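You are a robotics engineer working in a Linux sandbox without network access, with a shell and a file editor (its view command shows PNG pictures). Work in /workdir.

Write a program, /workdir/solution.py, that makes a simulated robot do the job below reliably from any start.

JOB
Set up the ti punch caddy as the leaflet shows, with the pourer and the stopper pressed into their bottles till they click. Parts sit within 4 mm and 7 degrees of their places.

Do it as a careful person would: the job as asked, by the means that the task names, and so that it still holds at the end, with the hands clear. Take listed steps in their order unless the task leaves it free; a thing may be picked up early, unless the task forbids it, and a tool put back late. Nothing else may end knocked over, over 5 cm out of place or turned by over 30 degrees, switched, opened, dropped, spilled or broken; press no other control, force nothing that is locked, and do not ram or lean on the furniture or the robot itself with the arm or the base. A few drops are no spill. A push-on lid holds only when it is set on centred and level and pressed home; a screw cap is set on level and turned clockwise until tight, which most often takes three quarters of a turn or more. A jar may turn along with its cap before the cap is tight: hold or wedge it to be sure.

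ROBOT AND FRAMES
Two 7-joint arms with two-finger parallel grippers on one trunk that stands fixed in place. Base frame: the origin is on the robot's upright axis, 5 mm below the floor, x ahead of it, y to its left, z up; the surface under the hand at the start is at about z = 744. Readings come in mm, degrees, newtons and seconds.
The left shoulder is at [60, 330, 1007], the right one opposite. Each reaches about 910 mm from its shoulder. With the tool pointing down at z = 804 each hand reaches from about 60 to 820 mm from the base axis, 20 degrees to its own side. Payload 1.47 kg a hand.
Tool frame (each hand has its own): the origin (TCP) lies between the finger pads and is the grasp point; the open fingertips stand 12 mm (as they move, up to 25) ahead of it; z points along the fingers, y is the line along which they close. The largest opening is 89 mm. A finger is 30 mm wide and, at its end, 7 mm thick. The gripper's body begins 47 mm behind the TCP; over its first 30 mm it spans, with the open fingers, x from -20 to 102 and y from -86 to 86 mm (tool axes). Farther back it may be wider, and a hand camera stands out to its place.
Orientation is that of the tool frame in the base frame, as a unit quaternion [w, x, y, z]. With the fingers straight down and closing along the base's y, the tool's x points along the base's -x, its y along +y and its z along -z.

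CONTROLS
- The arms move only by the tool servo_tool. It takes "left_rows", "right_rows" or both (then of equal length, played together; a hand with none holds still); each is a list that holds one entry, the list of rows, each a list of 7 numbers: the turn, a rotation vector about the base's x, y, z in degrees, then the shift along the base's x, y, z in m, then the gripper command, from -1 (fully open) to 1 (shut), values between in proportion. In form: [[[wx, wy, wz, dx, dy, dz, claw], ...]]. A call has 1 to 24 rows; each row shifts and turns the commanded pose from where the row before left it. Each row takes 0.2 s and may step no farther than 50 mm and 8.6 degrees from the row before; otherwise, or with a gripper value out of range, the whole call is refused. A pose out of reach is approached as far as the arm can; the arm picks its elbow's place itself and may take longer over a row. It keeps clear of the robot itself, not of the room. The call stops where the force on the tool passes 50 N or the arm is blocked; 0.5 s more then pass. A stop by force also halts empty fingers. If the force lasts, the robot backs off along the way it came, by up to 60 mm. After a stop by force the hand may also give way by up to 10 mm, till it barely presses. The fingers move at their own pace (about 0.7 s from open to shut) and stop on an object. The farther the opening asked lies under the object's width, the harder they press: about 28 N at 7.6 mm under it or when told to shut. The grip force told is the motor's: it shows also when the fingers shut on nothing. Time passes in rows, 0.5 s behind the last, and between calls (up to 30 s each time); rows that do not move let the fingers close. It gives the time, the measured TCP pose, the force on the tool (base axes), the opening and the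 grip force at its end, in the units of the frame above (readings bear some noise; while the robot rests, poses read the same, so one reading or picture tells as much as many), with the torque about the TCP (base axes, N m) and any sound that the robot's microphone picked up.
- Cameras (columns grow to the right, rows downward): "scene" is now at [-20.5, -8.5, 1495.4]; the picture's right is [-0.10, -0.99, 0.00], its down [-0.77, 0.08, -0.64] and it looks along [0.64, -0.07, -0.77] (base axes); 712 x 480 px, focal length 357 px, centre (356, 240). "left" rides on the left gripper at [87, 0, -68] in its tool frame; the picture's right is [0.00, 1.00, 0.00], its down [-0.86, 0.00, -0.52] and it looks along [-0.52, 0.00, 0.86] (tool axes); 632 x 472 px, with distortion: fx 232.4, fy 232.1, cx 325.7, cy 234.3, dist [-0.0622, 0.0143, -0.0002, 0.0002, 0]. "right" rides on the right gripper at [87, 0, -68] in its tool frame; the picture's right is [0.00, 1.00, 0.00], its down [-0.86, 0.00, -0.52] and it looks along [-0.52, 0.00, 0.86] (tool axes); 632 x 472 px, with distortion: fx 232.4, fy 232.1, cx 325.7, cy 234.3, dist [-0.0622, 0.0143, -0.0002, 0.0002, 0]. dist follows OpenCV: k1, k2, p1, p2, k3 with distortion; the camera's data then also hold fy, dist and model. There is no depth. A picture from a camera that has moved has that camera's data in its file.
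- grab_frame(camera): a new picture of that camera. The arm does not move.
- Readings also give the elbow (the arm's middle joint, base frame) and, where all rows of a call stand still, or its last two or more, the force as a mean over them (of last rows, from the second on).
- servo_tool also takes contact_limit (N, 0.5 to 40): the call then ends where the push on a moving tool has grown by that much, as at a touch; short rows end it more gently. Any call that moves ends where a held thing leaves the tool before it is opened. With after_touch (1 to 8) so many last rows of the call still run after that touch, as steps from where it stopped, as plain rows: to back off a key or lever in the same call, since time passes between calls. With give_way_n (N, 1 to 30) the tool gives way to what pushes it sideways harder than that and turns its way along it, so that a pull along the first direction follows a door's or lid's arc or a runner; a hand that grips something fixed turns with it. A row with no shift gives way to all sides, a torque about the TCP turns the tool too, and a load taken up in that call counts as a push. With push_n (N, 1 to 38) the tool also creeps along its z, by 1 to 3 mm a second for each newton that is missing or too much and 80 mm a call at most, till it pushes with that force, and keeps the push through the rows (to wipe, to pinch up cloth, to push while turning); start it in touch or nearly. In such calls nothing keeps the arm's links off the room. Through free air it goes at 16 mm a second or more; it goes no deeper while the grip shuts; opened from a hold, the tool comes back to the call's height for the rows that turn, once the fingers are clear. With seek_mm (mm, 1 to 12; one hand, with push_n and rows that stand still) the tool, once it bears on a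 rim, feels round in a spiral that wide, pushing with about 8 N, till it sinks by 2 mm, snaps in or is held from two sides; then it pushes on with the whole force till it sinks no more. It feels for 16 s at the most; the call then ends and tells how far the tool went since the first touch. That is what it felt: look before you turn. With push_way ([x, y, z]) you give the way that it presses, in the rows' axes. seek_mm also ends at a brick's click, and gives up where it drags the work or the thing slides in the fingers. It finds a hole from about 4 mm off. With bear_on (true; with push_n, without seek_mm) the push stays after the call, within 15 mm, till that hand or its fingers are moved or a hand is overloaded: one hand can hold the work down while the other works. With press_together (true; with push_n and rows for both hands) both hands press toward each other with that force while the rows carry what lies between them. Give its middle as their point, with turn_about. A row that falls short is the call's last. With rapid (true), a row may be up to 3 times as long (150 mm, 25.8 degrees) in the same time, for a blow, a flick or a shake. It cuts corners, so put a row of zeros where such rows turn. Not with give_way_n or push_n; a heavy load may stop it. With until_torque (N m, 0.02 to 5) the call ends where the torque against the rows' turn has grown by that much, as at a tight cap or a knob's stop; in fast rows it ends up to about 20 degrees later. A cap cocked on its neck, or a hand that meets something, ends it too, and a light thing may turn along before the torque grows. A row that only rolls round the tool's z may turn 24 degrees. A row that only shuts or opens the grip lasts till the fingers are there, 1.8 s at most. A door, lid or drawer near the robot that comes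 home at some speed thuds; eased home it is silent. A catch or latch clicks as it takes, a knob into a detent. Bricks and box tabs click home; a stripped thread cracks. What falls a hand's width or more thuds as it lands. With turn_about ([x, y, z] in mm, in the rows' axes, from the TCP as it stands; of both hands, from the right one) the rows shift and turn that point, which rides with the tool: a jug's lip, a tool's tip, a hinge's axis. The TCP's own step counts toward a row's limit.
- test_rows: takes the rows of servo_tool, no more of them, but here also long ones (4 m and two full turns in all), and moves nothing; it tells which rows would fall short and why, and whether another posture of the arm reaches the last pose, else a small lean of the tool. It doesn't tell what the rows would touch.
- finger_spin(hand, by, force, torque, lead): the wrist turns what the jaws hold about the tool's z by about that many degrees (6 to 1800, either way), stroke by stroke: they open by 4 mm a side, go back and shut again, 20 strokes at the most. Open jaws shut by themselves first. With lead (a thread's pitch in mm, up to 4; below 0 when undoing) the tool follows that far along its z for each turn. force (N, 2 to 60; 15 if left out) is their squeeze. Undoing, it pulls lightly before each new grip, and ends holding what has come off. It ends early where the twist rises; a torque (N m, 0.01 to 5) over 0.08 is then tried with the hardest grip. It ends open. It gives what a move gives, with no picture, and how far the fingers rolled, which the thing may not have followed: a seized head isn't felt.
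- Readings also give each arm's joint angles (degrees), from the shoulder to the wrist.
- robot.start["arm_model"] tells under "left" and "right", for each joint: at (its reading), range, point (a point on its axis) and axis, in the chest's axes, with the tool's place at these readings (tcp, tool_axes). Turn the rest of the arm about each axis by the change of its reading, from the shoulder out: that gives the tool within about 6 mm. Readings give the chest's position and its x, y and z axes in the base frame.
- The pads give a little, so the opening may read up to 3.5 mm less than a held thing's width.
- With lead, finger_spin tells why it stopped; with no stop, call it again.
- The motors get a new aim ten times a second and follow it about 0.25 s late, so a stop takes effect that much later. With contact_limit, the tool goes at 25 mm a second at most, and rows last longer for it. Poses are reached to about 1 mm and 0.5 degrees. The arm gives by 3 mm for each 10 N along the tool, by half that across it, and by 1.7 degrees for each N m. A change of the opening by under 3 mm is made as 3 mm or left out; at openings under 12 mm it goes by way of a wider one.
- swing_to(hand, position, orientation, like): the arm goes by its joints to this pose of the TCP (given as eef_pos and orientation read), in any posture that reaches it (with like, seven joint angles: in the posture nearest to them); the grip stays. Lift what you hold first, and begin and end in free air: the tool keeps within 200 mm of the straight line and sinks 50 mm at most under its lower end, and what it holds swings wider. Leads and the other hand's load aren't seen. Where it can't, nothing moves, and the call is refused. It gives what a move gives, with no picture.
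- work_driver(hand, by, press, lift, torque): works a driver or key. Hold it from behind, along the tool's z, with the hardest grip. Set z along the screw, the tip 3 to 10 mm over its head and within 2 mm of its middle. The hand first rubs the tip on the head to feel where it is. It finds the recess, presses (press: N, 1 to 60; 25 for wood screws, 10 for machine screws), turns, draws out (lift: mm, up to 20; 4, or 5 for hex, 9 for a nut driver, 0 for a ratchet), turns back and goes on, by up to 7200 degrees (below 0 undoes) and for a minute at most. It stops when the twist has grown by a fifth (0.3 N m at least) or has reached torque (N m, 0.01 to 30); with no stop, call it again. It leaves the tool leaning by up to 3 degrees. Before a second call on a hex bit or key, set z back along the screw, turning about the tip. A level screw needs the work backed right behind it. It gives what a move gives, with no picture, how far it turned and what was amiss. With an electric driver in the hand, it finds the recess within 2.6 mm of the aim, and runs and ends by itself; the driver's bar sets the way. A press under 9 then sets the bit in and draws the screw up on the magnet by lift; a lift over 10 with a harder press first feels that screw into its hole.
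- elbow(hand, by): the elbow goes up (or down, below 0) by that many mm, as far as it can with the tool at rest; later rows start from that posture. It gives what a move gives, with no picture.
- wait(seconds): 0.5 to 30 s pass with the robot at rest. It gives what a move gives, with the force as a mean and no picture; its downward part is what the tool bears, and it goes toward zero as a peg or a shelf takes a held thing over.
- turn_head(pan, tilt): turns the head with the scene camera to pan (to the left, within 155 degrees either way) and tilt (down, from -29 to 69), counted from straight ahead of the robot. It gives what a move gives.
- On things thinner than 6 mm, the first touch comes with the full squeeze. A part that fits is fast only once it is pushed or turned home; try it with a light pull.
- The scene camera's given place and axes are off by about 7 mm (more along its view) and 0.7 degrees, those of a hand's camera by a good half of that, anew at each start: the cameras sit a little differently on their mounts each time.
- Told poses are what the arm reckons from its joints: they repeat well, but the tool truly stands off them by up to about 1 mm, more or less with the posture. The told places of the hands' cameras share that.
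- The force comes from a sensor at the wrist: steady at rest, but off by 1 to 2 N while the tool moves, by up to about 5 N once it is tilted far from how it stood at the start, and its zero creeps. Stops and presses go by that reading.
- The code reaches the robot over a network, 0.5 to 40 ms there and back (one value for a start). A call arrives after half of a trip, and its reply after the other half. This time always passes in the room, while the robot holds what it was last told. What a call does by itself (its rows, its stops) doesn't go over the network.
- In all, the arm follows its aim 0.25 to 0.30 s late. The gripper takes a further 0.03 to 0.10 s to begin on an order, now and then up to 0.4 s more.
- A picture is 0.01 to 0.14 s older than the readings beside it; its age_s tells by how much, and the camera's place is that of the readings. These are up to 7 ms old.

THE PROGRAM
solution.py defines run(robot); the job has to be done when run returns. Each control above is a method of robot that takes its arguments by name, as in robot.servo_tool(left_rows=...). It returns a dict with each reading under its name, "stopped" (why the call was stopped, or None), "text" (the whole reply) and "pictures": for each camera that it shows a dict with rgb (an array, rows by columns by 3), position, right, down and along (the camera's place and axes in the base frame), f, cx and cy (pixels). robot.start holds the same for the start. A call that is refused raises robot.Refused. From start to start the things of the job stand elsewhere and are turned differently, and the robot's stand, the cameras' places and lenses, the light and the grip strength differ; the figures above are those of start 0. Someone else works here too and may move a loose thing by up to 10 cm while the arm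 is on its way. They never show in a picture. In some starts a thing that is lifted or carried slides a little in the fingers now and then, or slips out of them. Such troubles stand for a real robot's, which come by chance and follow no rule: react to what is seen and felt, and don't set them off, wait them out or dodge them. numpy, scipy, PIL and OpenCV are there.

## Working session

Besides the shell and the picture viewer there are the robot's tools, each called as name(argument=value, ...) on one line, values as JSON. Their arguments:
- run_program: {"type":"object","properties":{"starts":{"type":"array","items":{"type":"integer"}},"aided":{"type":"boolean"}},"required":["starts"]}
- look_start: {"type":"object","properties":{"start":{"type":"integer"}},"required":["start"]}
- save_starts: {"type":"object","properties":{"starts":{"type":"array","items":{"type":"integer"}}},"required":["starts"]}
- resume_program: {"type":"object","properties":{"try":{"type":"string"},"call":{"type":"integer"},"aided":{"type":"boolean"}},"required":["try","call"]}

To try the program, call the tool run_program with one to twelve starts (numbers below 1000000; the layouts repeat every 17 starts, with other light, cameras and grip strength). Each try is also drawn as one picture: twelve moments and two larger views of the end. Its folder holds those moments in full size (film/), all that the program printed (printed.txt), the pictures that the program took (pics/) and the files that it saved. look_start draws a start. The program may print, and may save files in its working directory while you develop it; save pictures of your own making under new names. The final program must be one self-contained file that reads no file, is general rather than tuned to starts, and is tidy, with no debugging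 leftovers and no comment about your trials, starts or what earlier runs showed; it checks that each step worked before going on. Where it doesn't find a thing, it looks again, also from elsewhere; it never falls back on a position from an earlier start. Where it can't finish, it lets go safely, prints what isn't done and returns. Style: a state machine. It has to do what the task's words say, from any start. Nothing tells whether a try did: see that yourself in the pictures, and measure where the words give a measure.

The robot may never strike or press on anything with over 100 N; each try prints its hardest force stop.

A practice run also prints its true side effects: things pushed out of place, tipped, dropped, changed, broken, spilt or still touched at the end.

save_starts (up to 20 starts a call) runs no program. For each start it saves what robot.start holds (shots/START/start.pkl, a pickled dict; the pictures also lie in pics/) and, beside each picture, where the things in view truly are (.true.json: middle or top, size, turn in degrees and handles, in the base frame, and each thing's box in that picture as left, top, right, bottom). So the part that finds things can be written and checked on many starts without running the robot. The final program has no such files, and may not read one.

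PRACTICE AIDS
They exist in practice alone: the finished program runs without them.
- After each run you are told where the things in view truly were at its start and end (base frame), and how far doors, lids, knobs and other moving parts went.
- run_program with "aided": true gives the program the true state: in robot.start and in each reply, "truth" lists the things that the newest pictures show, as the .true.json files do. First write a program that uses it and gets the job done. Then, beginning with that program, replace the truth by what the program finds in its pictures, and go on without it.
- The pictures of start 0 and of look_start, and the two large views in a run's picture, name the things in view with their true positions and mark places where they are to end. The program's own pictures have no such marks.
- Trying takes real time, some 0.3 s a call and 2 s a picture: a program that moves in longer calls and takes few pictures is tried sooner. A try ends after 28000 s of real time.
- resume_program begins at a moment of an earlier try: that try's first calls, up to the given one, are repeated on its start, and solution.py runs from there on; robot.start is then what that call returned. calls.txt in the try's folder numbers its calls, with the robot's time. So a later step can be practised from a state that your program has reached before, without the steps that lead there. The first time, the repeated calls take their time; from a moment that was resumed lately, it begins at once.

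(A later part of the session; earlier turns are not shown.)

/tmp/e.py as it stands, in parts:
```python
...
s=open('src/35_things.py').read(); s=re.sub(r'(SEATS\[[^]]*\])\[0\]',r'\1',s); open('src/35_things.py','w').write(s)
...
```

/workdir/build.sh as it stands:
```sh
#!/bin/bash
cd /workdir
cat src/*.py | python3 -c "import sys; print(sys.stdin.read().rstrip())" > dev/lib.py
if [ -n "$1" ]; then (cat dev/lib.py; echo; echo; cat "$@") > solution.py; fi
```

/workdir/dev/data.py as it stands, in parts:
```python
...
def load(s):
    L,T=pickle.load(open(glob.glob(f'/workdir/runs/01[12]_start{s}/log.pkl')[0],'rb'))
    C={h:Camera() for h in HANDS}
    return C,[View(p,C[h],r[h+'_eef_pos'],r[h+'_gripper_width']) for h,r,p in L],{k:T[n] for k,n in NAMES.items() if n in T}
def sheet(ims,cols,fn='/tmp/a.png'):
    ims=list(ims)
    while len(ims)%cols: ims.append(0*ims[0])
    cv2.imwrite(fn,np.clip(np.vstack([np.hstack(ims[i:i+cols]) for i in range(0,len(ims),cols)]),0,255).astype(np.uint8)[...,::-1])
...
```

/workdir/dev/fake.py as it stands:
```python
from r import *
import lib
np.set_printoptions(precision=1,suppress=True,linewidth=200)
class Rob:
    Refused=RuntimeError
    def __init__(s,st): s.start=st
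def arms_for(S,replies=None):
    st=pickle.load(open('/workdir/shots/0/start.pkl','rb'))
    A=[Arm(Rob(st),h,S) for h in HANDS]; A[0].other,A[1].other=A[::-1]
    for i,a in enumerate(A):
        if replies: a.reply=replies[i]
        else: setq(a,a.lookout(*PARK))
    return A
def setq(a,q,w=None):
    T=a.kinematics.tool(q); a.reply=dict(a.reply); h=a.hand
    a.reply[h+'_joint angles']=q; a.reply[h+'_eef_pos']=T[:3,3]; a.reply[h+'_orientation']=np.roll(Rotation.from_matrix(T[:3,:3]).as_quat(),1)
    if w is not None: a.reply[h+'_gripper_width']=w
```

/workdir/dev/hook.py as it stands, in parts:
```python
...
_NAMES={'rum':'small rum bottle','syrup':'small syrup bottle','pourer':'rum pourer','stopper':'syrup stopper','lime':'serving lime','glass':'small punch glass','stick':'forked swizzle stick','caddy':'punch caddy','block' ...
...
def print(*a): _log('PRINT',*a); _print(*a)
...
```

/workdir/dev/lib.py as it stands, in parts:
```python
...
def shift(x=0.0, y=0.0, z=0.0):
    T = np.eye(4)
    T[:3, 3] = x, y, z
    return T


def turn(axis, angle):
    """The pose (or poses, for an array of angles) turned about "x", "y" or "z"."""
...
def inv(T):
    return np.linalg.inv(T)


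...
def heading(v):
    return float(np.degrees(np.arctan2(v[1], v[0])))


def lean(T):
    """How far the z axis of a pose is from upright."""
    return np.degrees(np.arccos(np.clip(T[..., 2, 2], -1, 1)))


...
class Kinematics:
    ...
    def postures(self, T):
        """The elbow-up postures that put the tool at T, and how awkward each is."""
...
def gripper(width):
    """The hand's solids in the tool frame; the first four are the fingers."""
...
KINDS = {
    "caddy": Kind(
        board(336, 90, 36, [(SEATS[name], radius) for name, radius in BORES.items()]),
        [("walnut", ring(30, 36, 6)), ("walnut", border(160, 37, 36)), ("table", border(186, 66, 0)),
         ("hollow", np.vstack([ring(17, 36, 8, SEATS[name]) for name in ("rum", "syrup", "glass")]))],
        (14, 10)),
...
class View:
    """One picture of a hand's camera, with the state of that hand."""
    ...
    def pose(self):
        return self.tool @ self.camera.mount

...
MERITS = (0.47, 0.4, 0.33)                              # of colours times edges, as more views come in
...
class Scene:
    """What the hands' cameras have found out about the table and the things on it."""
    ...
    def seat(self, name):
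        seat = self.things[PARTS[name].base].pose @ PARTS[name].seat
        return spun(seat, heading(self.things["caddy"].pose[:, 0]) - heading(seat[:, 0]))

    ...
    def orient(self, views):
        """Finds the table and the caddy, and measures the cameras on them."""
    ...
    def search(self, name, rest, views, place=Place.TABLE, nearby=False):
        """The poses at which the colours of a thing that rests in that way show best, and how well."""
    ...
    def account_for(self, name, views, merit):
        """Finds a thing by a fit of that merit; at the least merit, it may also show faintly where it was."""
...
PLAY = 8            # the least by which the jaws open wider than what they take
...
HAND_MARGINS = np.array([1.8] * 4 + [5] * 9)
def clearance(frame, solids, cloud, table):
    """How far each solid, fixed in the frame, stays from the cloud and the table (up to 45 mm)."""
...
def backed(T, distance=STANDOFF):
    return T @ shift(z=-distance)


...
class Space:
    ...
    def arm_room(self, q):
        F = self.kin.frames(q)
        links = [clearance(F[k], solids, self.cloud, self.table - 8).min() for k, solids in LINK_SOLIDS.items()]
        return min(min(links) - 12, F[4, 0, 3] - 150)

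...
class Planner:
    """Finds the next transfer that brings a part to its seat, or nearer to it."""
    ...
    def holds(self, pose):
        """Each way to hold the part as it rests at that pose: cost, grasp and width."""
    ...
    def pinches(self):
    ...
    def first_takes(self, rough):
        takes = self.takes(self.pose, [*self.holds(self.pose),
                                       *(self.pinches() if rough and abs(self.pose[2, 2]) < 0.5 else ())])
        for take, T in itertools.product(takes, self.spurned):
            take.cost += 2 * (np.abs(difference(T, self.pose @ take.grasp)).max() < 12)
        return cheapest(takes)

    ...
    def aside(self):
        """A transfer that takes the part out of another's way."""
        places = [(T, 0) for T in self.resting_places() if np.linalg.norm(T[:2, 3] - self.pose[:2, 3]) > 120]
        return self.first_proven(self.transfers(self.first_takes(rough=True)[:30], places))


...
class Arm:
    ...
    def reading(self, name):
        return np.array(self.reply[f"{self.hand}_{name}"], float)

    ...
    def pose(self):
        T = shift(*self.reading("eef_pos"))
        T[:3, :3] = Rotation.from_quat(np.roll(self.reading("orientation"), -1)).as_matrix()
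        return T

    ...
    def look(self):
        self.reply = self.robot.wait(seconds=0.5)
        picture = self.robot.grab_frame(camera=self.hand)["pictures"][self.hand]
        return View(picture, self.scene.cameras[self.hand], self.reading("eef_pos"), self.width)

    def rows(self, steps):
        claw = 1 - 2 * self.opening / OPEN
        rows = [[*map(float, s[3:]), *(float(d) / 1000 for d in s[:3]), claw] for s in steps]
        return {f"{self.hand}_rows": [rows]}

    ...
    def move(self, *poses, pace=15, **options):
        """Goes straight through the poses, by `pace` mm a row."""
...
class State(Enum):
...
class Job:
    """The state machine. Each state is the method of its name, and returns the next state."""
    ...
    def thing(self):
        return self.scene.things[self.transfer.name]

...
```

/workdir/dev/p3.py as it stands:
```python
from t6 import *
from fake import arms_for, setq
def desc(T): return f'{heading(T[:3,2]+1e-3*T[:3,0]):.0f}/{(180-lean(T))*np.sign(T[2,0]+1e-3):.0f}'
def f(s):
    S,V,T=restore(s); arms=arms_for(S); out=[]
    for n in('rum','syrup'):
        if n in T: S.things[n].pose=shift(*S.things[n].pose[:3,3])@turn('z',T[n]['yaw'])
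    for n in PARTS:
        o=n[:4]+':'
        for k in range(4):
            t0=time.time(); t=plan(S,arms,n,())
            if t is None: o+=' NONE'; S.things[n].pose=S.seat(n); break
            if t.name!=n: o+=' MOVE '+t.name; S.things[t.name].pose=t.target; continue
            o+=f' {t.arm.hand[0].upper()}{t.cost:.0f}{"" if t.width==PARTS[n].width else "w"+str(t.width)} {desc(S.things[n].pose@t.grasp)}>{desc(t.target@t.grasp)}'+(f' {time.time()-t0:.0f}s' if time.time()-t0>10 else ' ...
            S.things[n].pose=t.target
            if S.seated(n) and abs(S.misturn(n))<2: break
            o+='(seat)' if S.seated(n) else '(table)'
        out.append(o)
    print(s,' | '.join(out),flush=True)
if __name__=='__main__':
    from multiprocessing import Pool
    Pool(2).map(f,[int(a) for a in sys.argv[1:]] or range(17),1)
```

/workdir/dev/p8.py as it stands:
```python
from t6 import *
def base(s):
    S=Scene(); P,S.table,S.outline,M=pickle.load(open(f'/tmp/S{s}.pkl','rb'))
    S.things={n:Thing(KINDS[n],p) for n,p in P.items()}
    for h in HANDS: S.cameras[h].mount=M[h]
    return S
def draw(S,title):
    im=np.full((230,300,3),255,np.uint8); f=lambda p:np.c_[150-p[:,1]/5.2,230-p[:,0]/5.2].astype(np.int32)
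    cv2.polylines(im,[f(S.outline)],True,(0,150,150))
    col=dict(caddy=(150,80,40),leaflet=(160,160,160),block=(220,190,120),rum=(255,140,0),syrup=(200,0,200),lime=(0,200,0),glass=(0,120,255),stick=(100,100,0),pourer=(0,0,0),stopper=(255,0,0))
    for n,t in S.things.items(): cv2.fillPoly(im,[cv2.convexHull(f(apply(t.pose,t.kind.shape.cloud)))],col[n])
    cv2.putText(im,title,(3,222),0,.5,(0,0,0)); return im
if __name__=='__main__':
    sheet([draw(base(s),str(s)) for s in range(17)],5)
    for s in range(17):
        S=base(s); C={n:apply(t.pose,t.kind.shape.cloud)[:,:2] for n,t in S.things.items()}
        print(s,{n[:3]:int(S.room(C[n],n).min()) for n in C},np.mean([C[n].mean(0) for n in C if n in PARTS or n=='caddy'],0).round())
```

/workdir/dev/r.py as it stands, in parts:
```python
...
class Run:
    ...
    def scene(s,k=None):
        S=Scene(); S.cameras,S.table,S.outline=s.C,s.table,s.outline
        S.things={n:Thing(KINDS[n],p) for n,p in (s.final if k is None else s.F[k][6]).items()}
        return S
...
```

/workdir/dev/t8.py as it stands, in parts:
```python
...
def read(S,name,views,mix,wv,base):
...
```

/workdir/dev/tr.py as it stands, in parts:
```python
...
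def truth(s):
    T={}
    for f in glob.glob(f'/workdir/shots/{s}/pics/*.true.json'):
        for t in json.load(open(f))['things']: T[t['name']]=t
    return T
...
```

View /tmp/a.png

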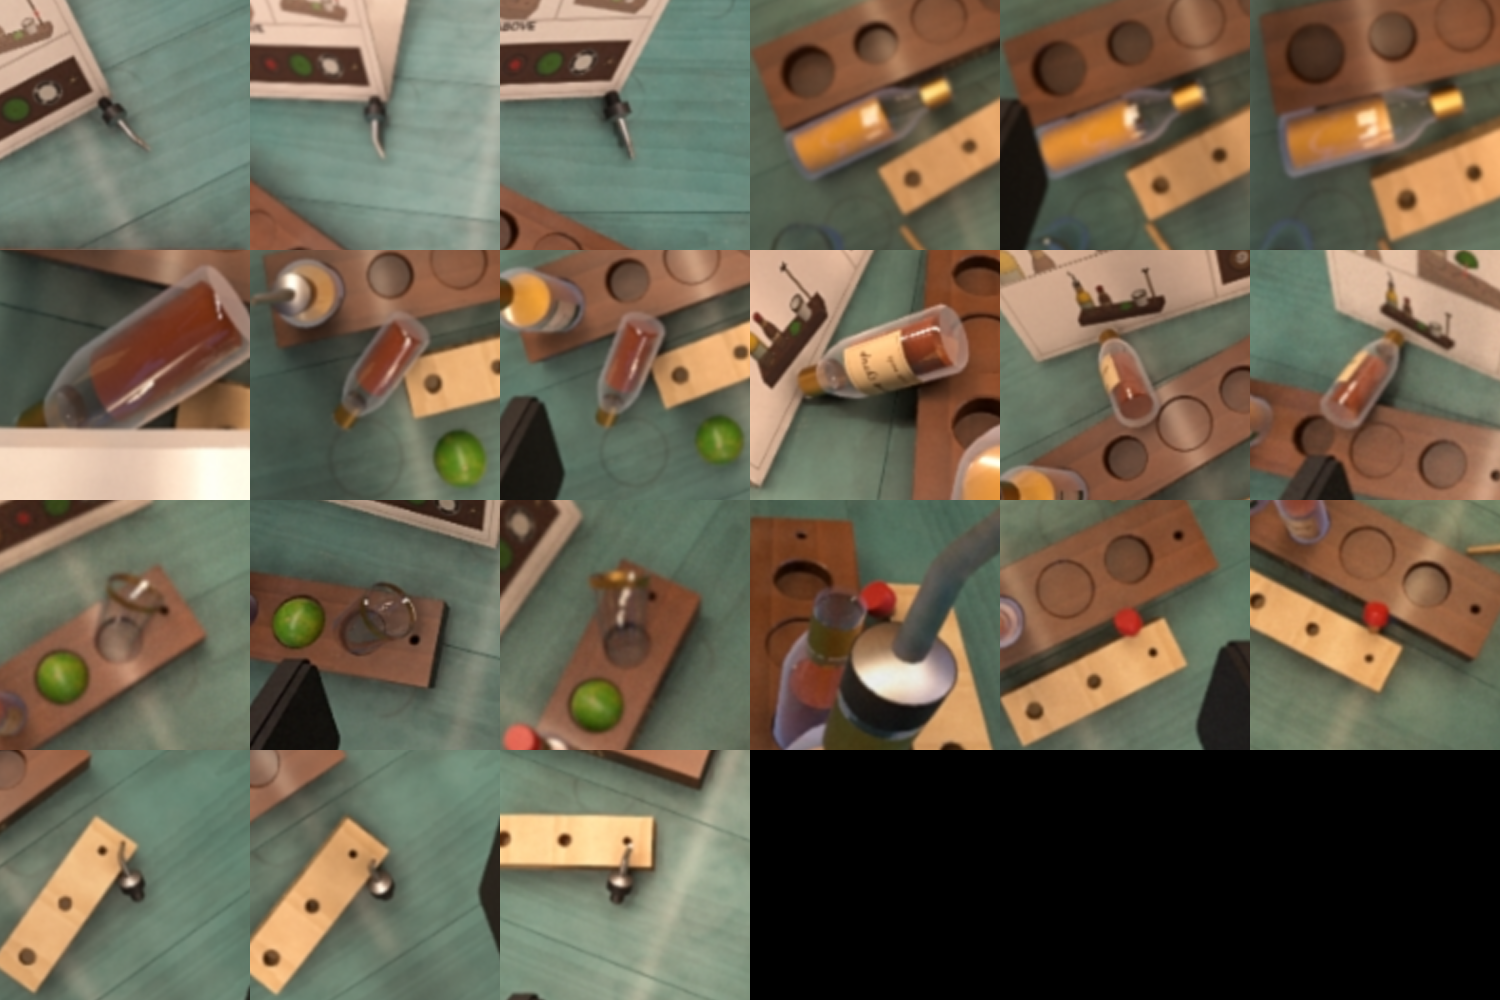

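```bash
cd /workdir && for f in $(grep -l -E 'left the (tool|grip)' runs/*/printed.txt); do d=$(dirname $f); echo "== $d $(tail -2 $f | grep -v ^time | tail -1| cut -c1-50)"; if [ -f $d/log.txt ]; then python3 - $d <<'E'
import sys,re
L=open(sys.argv[1]+'/log.txt').read().split('\n')
for i,l in enumerate(L):
    if 'PRINT' in l and re.search('left the (tool|grip)',l):
        pl=[x for x in L[:i] if '  plan ' in x][-1:]; li=[x for x in L[:i] if 'LIFT' in x][-1:]
        nx=[x for x in L[i:] if '  plan ' in x][:1]; p=[re.search(r' p (\[.*?\])',x).group(1) for x in L[i-6:i] if ' p [' in x][-1:]
        sq=lambda s:re.sub(r' +',' ',' '.join(s))
        print('  ',sq(li),l[:28],p,'|',sq(pl)[10:],'| ->',sq(nx)[10:])
E
fi; done
```

```text
== runs/022_start4 The caddy is set up.
   [332 413s] LIFT glass [336 417s] PRINT carry: the  ['[557.9, 287.7, 895.1]'] |  plan glass left cost 0.1 w 56 -0/15 > -15/15 [549.9 366.3 731.5] [752.1 45.3 755.4] | ->  plan glass left cost 0.1 w 56 -0/15 > -21/15 [572.6 319. 731.6] [752.2 45.3 755.3]
== runs/024_start2 The caddy is set up.
   [183 224s] LIFT syrup [186 226s] PRINT lift: the s ['[775.5, -95.6, 884.2]'] |  plan syrup left cost 0.7 w 22.2 0/45 > -0/45 [783.5 -96. 730.2] [767.6 279. 748.3] | ->  plan syrup left cost 0.7 w 22.2 0/45 > -0/45 [786.5 -99.4 729.6] [768.8 279.5 748.1]
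   [183 224s] LIFT syrup [187 227s] PRINT survey: the ['[783.8, -56.5, 887.9]'] |  plan syrup left cost 0.7 w 22.2 0/45 > -0/45 [783.5 -96. 730.2] [767.6 279. 748.3] | ->  plan syrup left cost 0.7 w 22.2 0/45 > -0/45 [786.5 -99.4 729.6] [768.8 279.5 748.1]
== runs/025_start10 Not done: the rum is not set; the pourer is not se
   [36 58s] LIFT rum [44 70s] PRINT recover: the  ['[642.7, -12.4, 977.1]'] | lan rum left cost 0.5 w 24.6 180/-15 > 57/-15 [ 505.5 -106.3 745.2] [706.7 72.2 759.1] | -> 
== runs/027_start12 The caddy is set up.
   [313 398s] LIFT lime [314 399s] PRINT lift: the l ['[740.8, -93.1, 797.4]'] |  plan lime right cost 0.5 w 51 30/30 > 69/30 [743.3 -92.8 741.5] [659. 153.1 774.7] | ->  plan lime right cost 1.2 w 51 -15/45 > 51/45 [ 675.5 -473.8 741.7] [658.9 153.1 774.6]
== runs/033_start116 The caddy is set up.
   [424 571s] LIFT lime [425 572s] PRINT lift: the l ['[704.6, -53.5, 826.7]'] |  plan lime right cost 0.7 w 51 45/30 > 75/30 [707.2 -56. 771.2] [709.6 -58.3 768. ] | ->  plan lime right cost 0.7 w 51 45/30 > 75/30 [707.1 -55.8 771.3] [709.6 -58. 768. ]
== runs/036_start116 The caddy is set up.
   [286 384s] LIFT lime [290 389s] PRINT carry: the  ['[675.6, -280.2, 848.5]'] |  plan lime right cost 0.3 w 51 165/-15 > 114/-15 [ 651.4 -430. 734.5] [707.7 -56.4 767.2] | ->  plan lime right cost 0.4 w 51 -180/-15 > 114/-15 [ 679.1 -299.2 734.5] [709.4 -58. 767.6]
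   [453 614s] LIFT stick [458 620s] PRINT carry: the  ['[702.9, -299.9, 866.8]'] |  plan stick right cost 0.1 w 7 146/-12 > 12/75 [ 548.4 -273.8 738.8] [ 693.7 -182.1 742.1] | ->  plan stick right cost 1.2 w 7 -12/3 > -60/90 [ 596.6 -240.4 738.8] [ 695.9 -182.7 741.5]
== runs/041_start101 The caddy is set up.
   [466 661s] LIFT lime [467 662s] PRINT lift: the l ['[653.6, 295.7, 818.9]'] |  plan lime left cost 0.4 w 51 120/-30 > 120/-30 [653.1 295.2 776.3] [655.3 296. 773.7] | ->  plan lime left cost 0.4 w 51 120/-30 > 120/-30 [656.7 294.1 774.7] [657.3 297.2 773.6]
== runs/041_start349 The caddy is set up.
   [282 392s] LIFT lime [287 396s] PRINT carry: the  ['[740.2, -430.9, 869.0]'] |  plan lime right cost 0.6 w 51 90/-15 > 95/-15 [ 739.6 -433.3 734.2] [ 756.7 -193.9 767.1] | ->  plan lime right cost 0.6 w 51 -15/30 > 74/30 [ 740.7 -430.9 734.2] [ 758. -193.7 767.3]
== runs/041_start377 The caddy is set up.
   [273 378s] LIFT lime [274 379s] PRINT lift: the l ['[696.0, -267.5, 786.7]'] |  plan lime right cost 0.5 w 51 165/-15 > 98/-15 [ 700.2 -269.7 746.3] [673.2 37.7 779.3] | ->  plan lime right cost 0.5 w 51 -0/30 > 74/30 [ 701. -269.2 746.3] [675. 37.9 779.1]
== runs/042_start102 Not done: the rum is not set; the pourer is not se
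   [124 157s] LIFT lime [125 159s] PRINT lift: the l ['[641.1, 238.0, 837.8]'] |  | -> 
   [375 453s] LIFT lime [379 457s] PRINT carry: the  ['[509.1, 270.7, 840.3]'] |  | -> 
   [471 571s] LIFT lime [479 577s] PRINT insert: the ['[634.6, 239.9, 825.3]'] |  | -> 
   [618 740s] LIFT lime [619 741s] PRINT lift: the l ['[635.6, 240.7, 837.8]'] |  | -> 
   [681 825s] LIFT lime [685 829s] PRINT carry: the  ['[504.5, 272.4, 837.1]'] |  | -> 
== runs/042_start377 Not done: the rum is not set; the pourer is not se
   [608 743s] LIFT lime [617 753s] PRINT lay: the li ['[483.1, -299.0, 777.9]'] |  | -> 
== runs/043_start351 The caddy is set up.
   [379 522s] LIFT stick [380 524s] PRINT lift: the s ['[623.5, -158.8, 805.5]'] |  plan stick right cost 0.9 w 7 -87/-27 > 15/60 [ 631.8 -310. 731.8] [723.5 242.2 735.3] | ->  plan stick right cost 0.4 w 7 -81/-12 > 51/75 [ 623.9 -306.4 732. ] [725. 242.3 734.7]
== runs/045_start517 The caddy is set up.
   [42 88s] LIFT rum [43 90s] PRINT lift: the rum ['[736.4, 279.2, 942.3]'] | lan rum left cost 0.1 w 24.6 15/0 > -42/0 [736.4 279.8 744.1] [714.9 177.8 758. ] | -> plan rum left cost 0.8 w 52 86/10 > -85/-60 [724.4 329.7 767. ] [714.8 177.6 758. ]
== runs/045_start518 Not done: the pourer is not checked in its seat; t
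   [227 329s] LIFT lime [232 336s] PRINT carry: the  ['[712.2, 185.5, 870.8]'] |  plan lime left cost 0.5 w 51 -45/30 > -48/30 [ 494.9 -224.1 735.8] [736.1 180.5 768.8] | ->  plan pourer left cost 0.2 w 25.6 -30/30 > -22/30 [759.4 37.7 920.8] [761.2 35.9 919.9]
   [407 580s] LIFT lime [408 581s] PRINT lift: the l ['[715.3, 196.7, 828.8]'] |  plan lime left cost 0.4 w 51 -15/30 > -45/30 [718.4 195.8 772.3] [737.5 180.2 768.7] | ->  plan lime left cost 0.4 w 51 -135/-15 > -114/-15 [716.6 195.7 771.8] [737.5 180.2 768.6]
   [460 656s] LIFT lime [467 662s] PRINT insert: the ['[736.0, 178.6, 810.2]'] |  plan lime left cost 0.4 w 51 -135/-15 > -114/-15 [716.6 195.7 771.8] [737.5 180.2 768.6] | ->  plan glass left cost 0.0 w 56 -0/0 > -4/0 [546.3 346.9 735.8] [725.9 248.4 760.1]
   [528 743s] LIFT glass [532 747s] PRINT carry: the  ['[644.0, 294.9, 898.1]'] |  plan glass left cost 0.0 w 56 -0/0 > -4/0 [546.3 346.9 735.8] [725.9 248.4 760.1] | ->  plan glass left cost 0.2 w 56 116/-9 > -21/75 [559.6 466.2 756.6] [726.5 247.9 759.6]
== runs/046_start523 The caddy is set up.
   [258 358s] LIFT lime [262 363s] PRINT carry: the  ['[632.6, 13.7, 813.3]'] |  plan lime left cost 0.2 w 51 -180/-15 > 107/-15 [613.1 -16.2 737. ] [728.4 226. 770. ] | ->  plan pourer left cost 0.2 w 25.6 2/15 > -3/15 [738.8 369.6 920.7] [739.7 370.4 921.2]
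== runs/046_start524 The caddy is set up.
   [301 422s] LIFT lime [305 426s] PRINT carry: the  ['[668.3, -321.1, 871.0]'] |  plan lime right cost 0.5 w 51 -15/30 > 54/30 [ 650.9 -431. 746.5] [707.3 -60.2 779.5] | ->  plan stick right cost 1.3 w 7 -23/3 > 15/3 [ 554.1 -261.7 750.9] [ 391.2 -263.8 750.9]
== runs/046_start526 The caddy is set up.
   [77 139s] LIFT pourer [78 141s] PRINT lift: the po ['[727.0, 3.5, 834.6]'] | plan pourer left cost 9.0 w 6.4 35/30 > -45/30 [761.8 26.5 758.3] [ 463.5 -323.5 758.3] | ->  plan pourer right cost 4.1 w 25.6 26/15 > -15/15 [751.4 -54.3 758.4] [764.8 -81.3 758.4]
== runs/046_start529 Not done: the pourer is not checked in its seat; t
   [41 83s] LIFT rum [42 85s] PRINT lift: the rum ['[714.3, 463.6, 940.0]'] | lan rum left cost 0.2 w 24.6 45/15 > -34/15 [716.9 467.4 741.5] [791.3 350.6 755.4] | -> plan rum left cost 0.2 w 24.6 30/15 > -47/15 [714.7 470.4 741.5] [791.3 350.7 755.4]
   [318 474s] LIFT glass [322 478s] PRINT carry: the  ['[632.9, 382.8, 921.1]'] |  plan glass left cost 0.0 w 56 15/0 > -14/0 [587.5 500.9 741.5] [728.6 146.9 765.6] | -> 
== runs/046_start530 The caddy is set up.
   [328 452s] LIFT glass [332 457s] PRINT carry: the  ['[557.9, 182.4, 908.8]'] |  plan glass left cost 0.1 w 56 -15/15 > -28/15 [522.8 253. 729.4] [668.6 -32.4 754. ] | ->  plan glass left cost 0.3 w 56 -90/-9 > -19/75 [466.7 258.3 750.2] [669.5 -31.4 753.4]
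== runs/047_start4 Not done: the pourer is not checked in its seat; t
   [600 864s] LIFT lime [607 873s] PRINT carry: the  ['[738.8, 109.2, 825.1]'] |  plan lime right cost 1.0 w 51 30/45 > 60/45 [653.4 -25.6 731.4] [741.6 112.7 764.3] | ->  plan glass left cost 0.1 w 56 -0/15 > -21/15 [547.7 367.3 731.4] [751.3 43.2 755.6]
== runs/047_start5 Not done: the syrup is not in its seat; the stoppe
   [360 560s] LIFT syrup [361 562s] PRINT lift: the s ['[714.1, -188.6, 906.5]'] |  plan syrup right cost 0.7 w 22.2 -60/30 > 52/30 [ 715.7 -191.6 745.5] [746.3 94.6 763.5] | ->  plan syrup right cost 0.7 w 22.2 -75/30 > 36/30 [ 718.3 -190.4 745.5] [746.4 94.6 763.5]
== runs/048_start533 Not done: the rum is not in its seat; the pourer i
== runs/048_start535 The caddy is set up.
== runs/048_start539 Not done: the stopper is not in its seat; the lime
== runs/048_start541 The caddy is set up.
```

```bash
cd /workdir && cat > dev/neck.py <<'E'
# practice scenario: turn a bottle that is held by the neck on its side, and see whether it droops
def _carry(s):
    arm=s.arm; n=s.transfer.name
    if n not in('rum','syrup'): return State.DONE
    arm.move(shift(z=30)@arm.pose)
    g=inv(s.thing.pose)@shift(z=-30)@arm.pose
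    for k in range(6):
        arm.move(arm.aim@turn('y',15)); v=arm.look(); t=v.truth.get(_NAMES[n])
        print(n,'lean',lean(arm.pose@inv(g)).round(),'true',t and t['tilt'],'grip',arm.reading('gripper_force'),arm.reading('wrist_torque'))
    for k in range(2):
        arm.move(shift(z=60)@arm.aim,arm.aim,pace=30); v=arm.look(); t=v.truth.get(_NAMES[n])
        print(n,'shake',lean(arm.pose@inv(g)).round(),'true',t and t['tilt'])
    return State.DONE
Job.carry=_carry
fetching=lambda *a:None
E
./build.sh dev/hook.py dev/neck.py
```

```text
(no output)
```

run_program(starts=[0,2,6], aided=true)

```text
start 0: the program ran to its end; ended at 90 s after 70 calls; force stops 0; side effects: punch rum is still touched; picture: runs/049_start0/film.png
truly, at the start (base frame, mm): punch caddy middle [635.0, 257.0, 763.0], turned -82.0 degrees; small rum bottle middle [726.0, 35.0, 829.0], turned 84.0 degrees; small syrup bottle middle [743.0, -349.0, 807.0], turned 85.0 degrees; serving lime middle [459.0, -286.0, 756.0], turned 174.0 degrees; small punch glass middle [426.0, 87.0, 779.0], turned -135.0 degrees; forked swizzle stick middle [633.0, -396.0, 753.0], turned 77.0 degrees; rum pourer middle [632.0, -189.0, 756.0], turned 176.0 degrees; syrup stopper middle [787.0, -282.0, 756.0], turned -145.0 degrees; drying block middle [703.0, -119.0, 759.0], turned -119.0 degrees
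truly, at the end (base frame, mm): punch caddy middle [635.0, 257.0, 763.0], turned -82.0 degrees; small rum bottle middle [716.0, 37.0, 896.0], turned 81.0 degrees; small syrup bottle middle [743.0, -349.0, 807.0], turned 85.0 degrees; serving lime middle [459.0, -286.0, 756.0], turned 174.0 degrees; small punch glass middle [426.0, 87.0, 779.0], turned -135.0 degrees; forked swizzle stick middle [633.0, -396.0, 753.0], turned 77.0 degrees; rum pourer middle [632.0, -189.0, 756.0], turned 176.0 degrees; syrup stopper middle [787.0, -282.0, 756.0], turned -145.0 degrees; drying block middle [703.0, -119.0, 759.0], turned -119.0 degrees; leaflet middle [997.0, -98.0, 877.0], turned -87.0 degrees
rum lean 1.0 true 1 grip 27.5 [ 0. -0.  0.]
rum lean 1.0 true 1 grip 27.4 [-0.  -0.1  0. ]
rum lean 2.0 true 2 grip 27.7 [ 0. -0.  0.]
rum lean 2.0 true 2 grip 27.4 [-0.  -0.1  0. ]
rum lean 3.0 true 3 grip 28.2 [ 0.  -0.1  0. ]
rum lean 4.0 true 4 grip 27.6 [ 0.  -0.1  0. ]
rum shake 4.0 true 3
rum shake 4.0 true 3
Not done: the rum is not in its seat; the pourer is not in its seat; the syrup is not in its seat; the stopper is not in its seat; the lime is not in its seat; the glass is not in its seat; the stick is not in its seat.
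time 90 calls 70 pics 20 cpu 19

start 2: the program ran to its end; ended at 92 s after 69 calls; force stops 0; side effects: punch rum is still touched; picture: runs/049_start2/film.png
truly, at the start (base frame, mm): punch caddy middle [754.0, 233.0, 749.0], turned -107.0 degrees; small rum bottle middle [716.0, 467.0, 815.0], turned -29.0 degrees; small syrup bottle middle [782.0, -97.0, 793.0], turned -103.0 degrees; serving lime middle [674.0, -85.0, 742.0], turned 31.0 degrees; small punch glass middle [586.0, 500.0, 765.0], turned -148.0 degrees; forked swizzle stick middle [567.0, 55.0, 739.0], turned -39.0 degrees; rum pourer middle [630.0, 60.0, 743.0], turned -58.0 degrees; syrup stopper middle [519.0, 64.0, 742.0], turned -88.0 degrees; drying block middle [588.0, 210.0, 745.0], turned -80.0 degrees
truly, at the end (base frame, mm): punch caddy middle [754.0, 233.0, 749.0], turned -107.0 degrees; small rum bottle middle [750.0, 501.0, 905.0], turned -32.0 degrees; small syrup bottle middle [782.0, -97.0, 793.0], turned -103.0 degrees; serving lime middle [674.0, -85.0, 742.0], turned 31.0 degrees; forked swizzle stick middle [567.0, 55.0, 739.0], turned -39.0 degrees; rum pourer middle [630.0, 60.0, 743.0], turned -58.0 degrees; syrup stopper middle [519.0, 64.0, 742.0], turned -88.0 degrees; leaflet middle [1001.0, 370.0, 863.0], turned -77.0 degrees; drying block middle [588.0, 210.0, 745.0], turned -80.0 degrees
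rum lean 15.0 true 13 grip 27.9 [-0.1  0.1  0. ]
rum lean 30.0 true 25 grip 28.0 [-0.1  0.2  0.1]
rum lean 45.0 true 10 grip 28.0 [-0.1  0.1  0.1]
rum lean 60.0 true 24 grip 27.9 [-0.1  0.1  0.1]
rum lean 75.0 true 15 grip 27.7 [-0.1  0.1  0.1]
rum lean 90.0 true 30 grip 27.8 [-0.2  0.1  0.1]
rum shake 90.0 true 30
rum shake 90.0 true 29
Not done: the rum is not in its seat; the pourer is not in its seat; the syrup is not in its seat; the stopper is not in its seat; the lime is not in its seat; the glass is not in its seat; the stick is not in its seat.
time 92 calls 69 pics 20 cpu 17

start 6: the program ran to its end; ended at 98 s after 70 calls; force stops 0; side effects: punch rum is still touched; picture: runs/049_start6/film.png
truly, at the start (base frame, mm): punch caddy middle [637.0, 8.0, 762.0], turned -90.0 degrees; small rum bottle middle [770.0, 56.0, 828.0], turned -57.0 degrees; small syrup bottle middle [641.0, -301.0, 805.0], turned -129.0 degrees; serving lime middle [719.0, -318.0, 755.0], turned -92.0 degrees; small punch glass middle [756.0, 297.0, 778.0], turned 176.0 degrees; forked swizzle stick middle [756.0, -170.0, 751.0], turned -70.0 degrees; rum pourer middle [454.0, -74.0, 755.0], turned -123.0 degrees; syrup stopper middle [471.0, -178.0, 755.0], turned 143.0 degrees; drying block middle [543.0, 0.0, 758.0], turned -89.0 degrees
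truly, at the end (base frame, mm): punch caddy middle [637.0, 8.0, 762.0], turned -90.0 degrees; small rum bottle middle [819.0, 43.0, 915.0], turned -64.0 degrees; small syrup bottle middle [641.0, -301.0, 805.0], turned -129.0 degrees; serving lime middle [719.0, -318.0, 755.0], turned -92.0 degrees; small punch glass middle [756.0, 297.0, 778.0], turned 176.0 degrees; forked swizzle stick middle [756.0, -170.0, 751.0], turned -70.0 degrees; rum pourer middle [454.0, -74.0, 755.0], turned -123.0 degrees; syrup stopper middle [471.0, -178.0, 755.0], turned 143.0 degrees; leaflet middle [967.0, -19.0, 875.0], turned -89.0 degrees; drying block middle [543.0, 0.0, 758.0], turned -89.0 degrees
rum lean 15.0 true 12 grip 27.5 [0.1 0.1 0. ]
rum lean 30.0 true 26 grip 27.7 [0.1 0.3 0. ]
rum lean 45.0 true 36 grip 27.7 [ 0.1  0.4 -0. ]
rum lean 60.0 true 6 grip 28.2 [ 0.1  0.3 -0.1]
rum lean 75.0 true 21 grip 27.4 [ 0.1  0.4 -0.1]
rum lean 90.0 true 34 grip 27.8 [ 0.1  0.4 -0.2]
rum shake 90.0 true 32
rum shake 90.0 true 31
Not done: the rum is not in its seat; the pourer is not in its seat; the syrup is not in its seat; the stopper is not in its seat; the lime is not in its seat; the glass is not in its seat; the stick is not in its seat.
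time 98 calls 70 pics 20 cpu 18
```

```bash
cd /workdir && ./build.sh && cp dev/lib.py solution.py && cp dev/lib.py dev/lib48.py && mkdir -p old && cp -r src old/src48 && cat runs/048_start539/pics/009_left.json; echo; head -12 runs/048_start539/calls.txt | cut -c1-200; cd dev && cat > clean.py <<'E'
# rebuild the last scene of a run that has no log from its pictures
from data import *
from PIL import Image
import json
def scene_of(tag,seated=()):
    d=sorted(glob.glob(f'/workdir/runs/*{tag}'))[-1]; S=Scene()
    files=[f for f in sorted(glob.glob(d+'/pics/*.png'),key=lambda f:int(f.split('/')[-1].split('_')[0])) if '/000_' not in f]
    def view(f):
        p=json.load(open(f[:-3]+'json')); p['rgb']=np.array(Image.open(f).convert('RGB')); c=S.cameras['left' if 'left' in f else 'right']
        R=np.c_[p['right'],p['down'],p['along']]@c.told[:3,:3].T
        return View(p,c,np.array(p['position'])-R@c.told[:3,3],88.9)
    V=[view(f) for f in files[:10]]; assert S.orient(V)
    for n in KINDS: S.account_for(n,V,MERITS[0])
    for n in seated: S.things[n].pose=S.seat(n)
    V=[view(f) for f in files[-10:]]
    print({n:S.account_for(n,V,MERITS[0]) for n in KINDS})
    return S
def dump(S,f): pickle.dump(({n:t.pose for n,t in S.things.items()},S.table,S.outline,{h:c.mount for h,c in S.cameras.items()}),open(f,'wb'))
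if __name__=='__main__':
    from r import Run
    dump(scene_of('048_start533'),'/tmp/S533.pkl'); dump(scene_of('048_start539',('rum','pourer','syrup')),'/tmp/S539.pkl')
    for s in (2,3,5,6,7): dump(Run(f'047_start{s}').scene(),f'/tmp/S47{s}.pkl')
E
time python3 clean.py
```

```text
{"position": [683.3, 433.4, 1219.2], "right": [0.1691, -0.9856, -0.0004], "down": [-0.9737, -0.167, -0.1551], "along": [0.1528, 0.0266, -0.9879], "f": 232.4, "cx": 325.7, "cy": 234.3, "fy": 232.1, "dist": [-0.0622, 0.0143, -0.0002, 0.0002, 0], "model": "radial", "age_s": 0.032}
1 1.0 s servo_tool
2 4.0 s servo_tool
3 8.1 s swing_to
4 12.0 s swing_to
5 13.8 s swing_to
6 14.8 s wait
7 14.8 s grab_frame
8 16.1 s swing_to
9 17.1 s wait
10 17.2 s grab_frame
11 19.0 s swing_to
12 20.0 s wait
{'caddy': np.True_, 'leaflet': np.True_, 'block': np.True_, 'rum': True, 'syrup': True, 'lime': True, 'stopper': True, 'pourer': True, 'stick': True, 'glass': True}
{'caddy': np.True_, 'leaflet': np.True_, 'block': np.True_, 'rum': True, 'syrup': True, 'lime': True, 'stopper': True, 'pourer': True, 'stick': True, 'glass': True}
real	2m57.783s
user	4m52.930s
sys	0m0.258s
```

```bash
cd /workdir/dev && cat > why.py <<'E'
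from p9 import *
from collections import Counter
def why(S,n,G=None):
    arms=arms_for(S); P=Planner(S,arms,n); print(n,P.pose[:3,3],S.table,'head',round(heading(P.pose[:,2])),'lean',lean(P.pose).round(),S.things['caddy'].pose[:3,3])
    G=G or [*P.holds(P.pose),*(P.pinches() if abs(P.pose[2,2])<.5 else())]; C=Counter(); rows=[]
    for cost,g,w in G:
        T=P.pose@g
        for a in arms:
            sp=P.spaces[a]; d=np.linalg.norm(backed(T,247)[:3,3]-a.kinematics.shoulder)
            if d>730: C['far']+=1; continue
            Q,aw=a.kinematics.postures(T)
            if not len(Q): C['noik']+=1; continue
            h=clearance(T,gripper(w+PLAY),sp.cloud,sp.table)-HAND_MARGINS
            ar=max(sp.arm_room(Q[k]) for k in np.argsort(aw)[:40:8]); al=max(sp.arm_room(q) for q in Q[::1+len(Q)//12]) if h.min()>0 else -99
            rows.append((round(min(h.min(),ar),1),round(h.min(),1),h.argmin(),a.hand,round(d),round(ar),round(al),desc(T),round(np.degrees(np.arcsin(T[2,1]))),w,g[:3,3].round()))
    print(C,len(rows))
    for r in sorted(rows,key=lambda r:-r[0])[:6]: print('  ',*r)
    t=P.first_takes(True); a=P.aside(); print('takes',len(t),'aside',a and a.target[:3,3])
if __name__=='__main__':
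    for a in sys.argv[1:]:
        s,n=a.split(':'); why(base(s),n)
    sheet([cv2.resize(draw(base(a.split(':')[0]),a),None,fx=1.5,fy=1.5) for a in sys.argv[1:]],3)
E
python3 why.py 533:rum 539:stopper 472:pourer 473:rum 475:syrup 476:stopper 477:syrup
```

```text
rum [779.3 106.4 762.3] 736.4655308246286 head 97 lean 90.0 [637.9   8.7 736.4]
Counter({'far': 28, 'noik': 2}) 12
   9.8 9.8 0 left 708 33 33 -83/15 0 52 [-10.   0.  78.]
   4.2 4.2 0 left 663 33 33 7/15 15 52 [-10.   3.  75.]
   4.2 4.2 1 left 663 33 33 6/15 -15 52 [-10.   3.  75.]
   1.4 1.4 10 left 696 33 33 -83/30 0 52 [-9.  0. 80.]
   0.7 0.7 1 left 645 33 33 -39/21 -15 52 [-9.  3. 78.]
   -1.9 -1.9 1 left 640 33 -99 -59/33 -15 52 [-8.  2. 80.]
takes 5 aside None
stopper [801.  358.2 754.1] 740.0924730495882 head 39 lean 180.0 [655.2 171.3 740.2]
Counter({'far': 78}) 18
   -60.0 -60.0 10 left 601 -56 -99 -30/90 0 23.6 [ 6. 14. 14.]
   -63.0 -60.0 10 left 636 -63 -99 45/90 0 23.6 [15. -2. 14.]
   -63.0 -60.0 10 left 588 -63 -99 30/90 0 23.6 [15.  2. 14.]
   -64.2 -60.0 10 left 652 -64 -99 -45/90 0 23.6 [ 2. 15. 14.]
   -67.0 -60.0 10 left 713 -67 -99 -60/90 0 23.6 [-2. 15. 14.]
   -67.4 -60.0 10 left 695 -67 -99 60/90 0 23.6 [14. -6. 14.]
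takes 0 aside None
pourer [943.3 153.8 742.5] 729.790073343846 head -158 lean 90.0 [755.2 234.  729.6]
Counter({'far': 955, 'noik': 41}) 0
takes 0 aside None
rum [609.4 227.1 767.4] 741.5692080701151 head -90 lean 90.0 [677.5  57.5 741.5]
Counter({'far': 6}) 36
   -3.8 -3.8 2 left 578 33 -99 -90/0 0 52 [-10.   0.  75.]
   -3.8 -3.8 3 left 578 33 -99 90/0 0 52 [-10.   0.  75.]
   -4.1 -4.1 3 left 602 33 -99 90/-15 0 52 [-10.   0.  78.]
   -4.1 -4.1 3 right 689 33 -99 90/-15 0 52 [-10.   0.  78.]
   -4.1 -4.1 2 left 602 33 -99 90/15 0 52 [-10.   0.  78.]
   -4.1 -4.1 2 right 689 33 -99 90/15 0 52 [-10.   0.  78.]
takes 0 aside None
syrup [696.8  92.1 805. ] 745.5082928361137 head 128 lean 114.0 [742.4  47.  745.6]
Counter({'far': 20}) 28
   -0.1 -0.1 0 left 560 33 -99 -74/-42 -14 42 [-11.  -3.  56.]
   -0.1 -0.1 1 left 560 33 -99 -74/42 14 42 [-11.  -3.  56.]
   -2.5 -2.5 1 left 530 33 -99 -67/56 14 42 [-9. -3. 59.]
   -3.2 -3.2 1 left 514 33 -99 -63/70 14 42 [-8. -2. 61.]
   -3.3 -3.3 0 left 554 33 -99 -52/-24 0 42 [-11.  -0.  53.]
   -3.3 -3.3 1 left 554 33 -99 -52/24 0 42 [-11.  -0.  53.]
takes 0 aside None
stopper [584.1 -52.  791.2] 741.2250990408731 head 20 lean 180.0 [637.9   8.8 741.3]
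Counter({'far': 46}) 50
   -24.0 -24.0 10 right 458 -22 -99 60/90 0 23.6 [ -7. -14.  14.]
   -24.0 -24.0 10 left 517 -21 -99 -0/90 0 23.6 [  8. -13.  14.]
   -24.0 -24.0 10 right 446 -21 -99 -0/90 0 23.6 [  8. -13.  14.]
   -24.0 -24.0 10 right 496 -19 -99 -15/90 0 23.6 [ 11. -11.  14.]
   -24.1 -24.0 10 right 420 -24 -99 45/90 0 23.6 [ -3. -15.  14.]
   -24.1 -24.0 10 right 413 -24 -99 15/90 0 23.6 [  5. -15.  14.]
takes 0 aside None
syrup [ 886.5 -255.   747.3] 731.1561935997966 head -3 lean 100.0 [725.3  57.9 731. ]
Counter({'far': 48}) 0
takes 0 aside None
```

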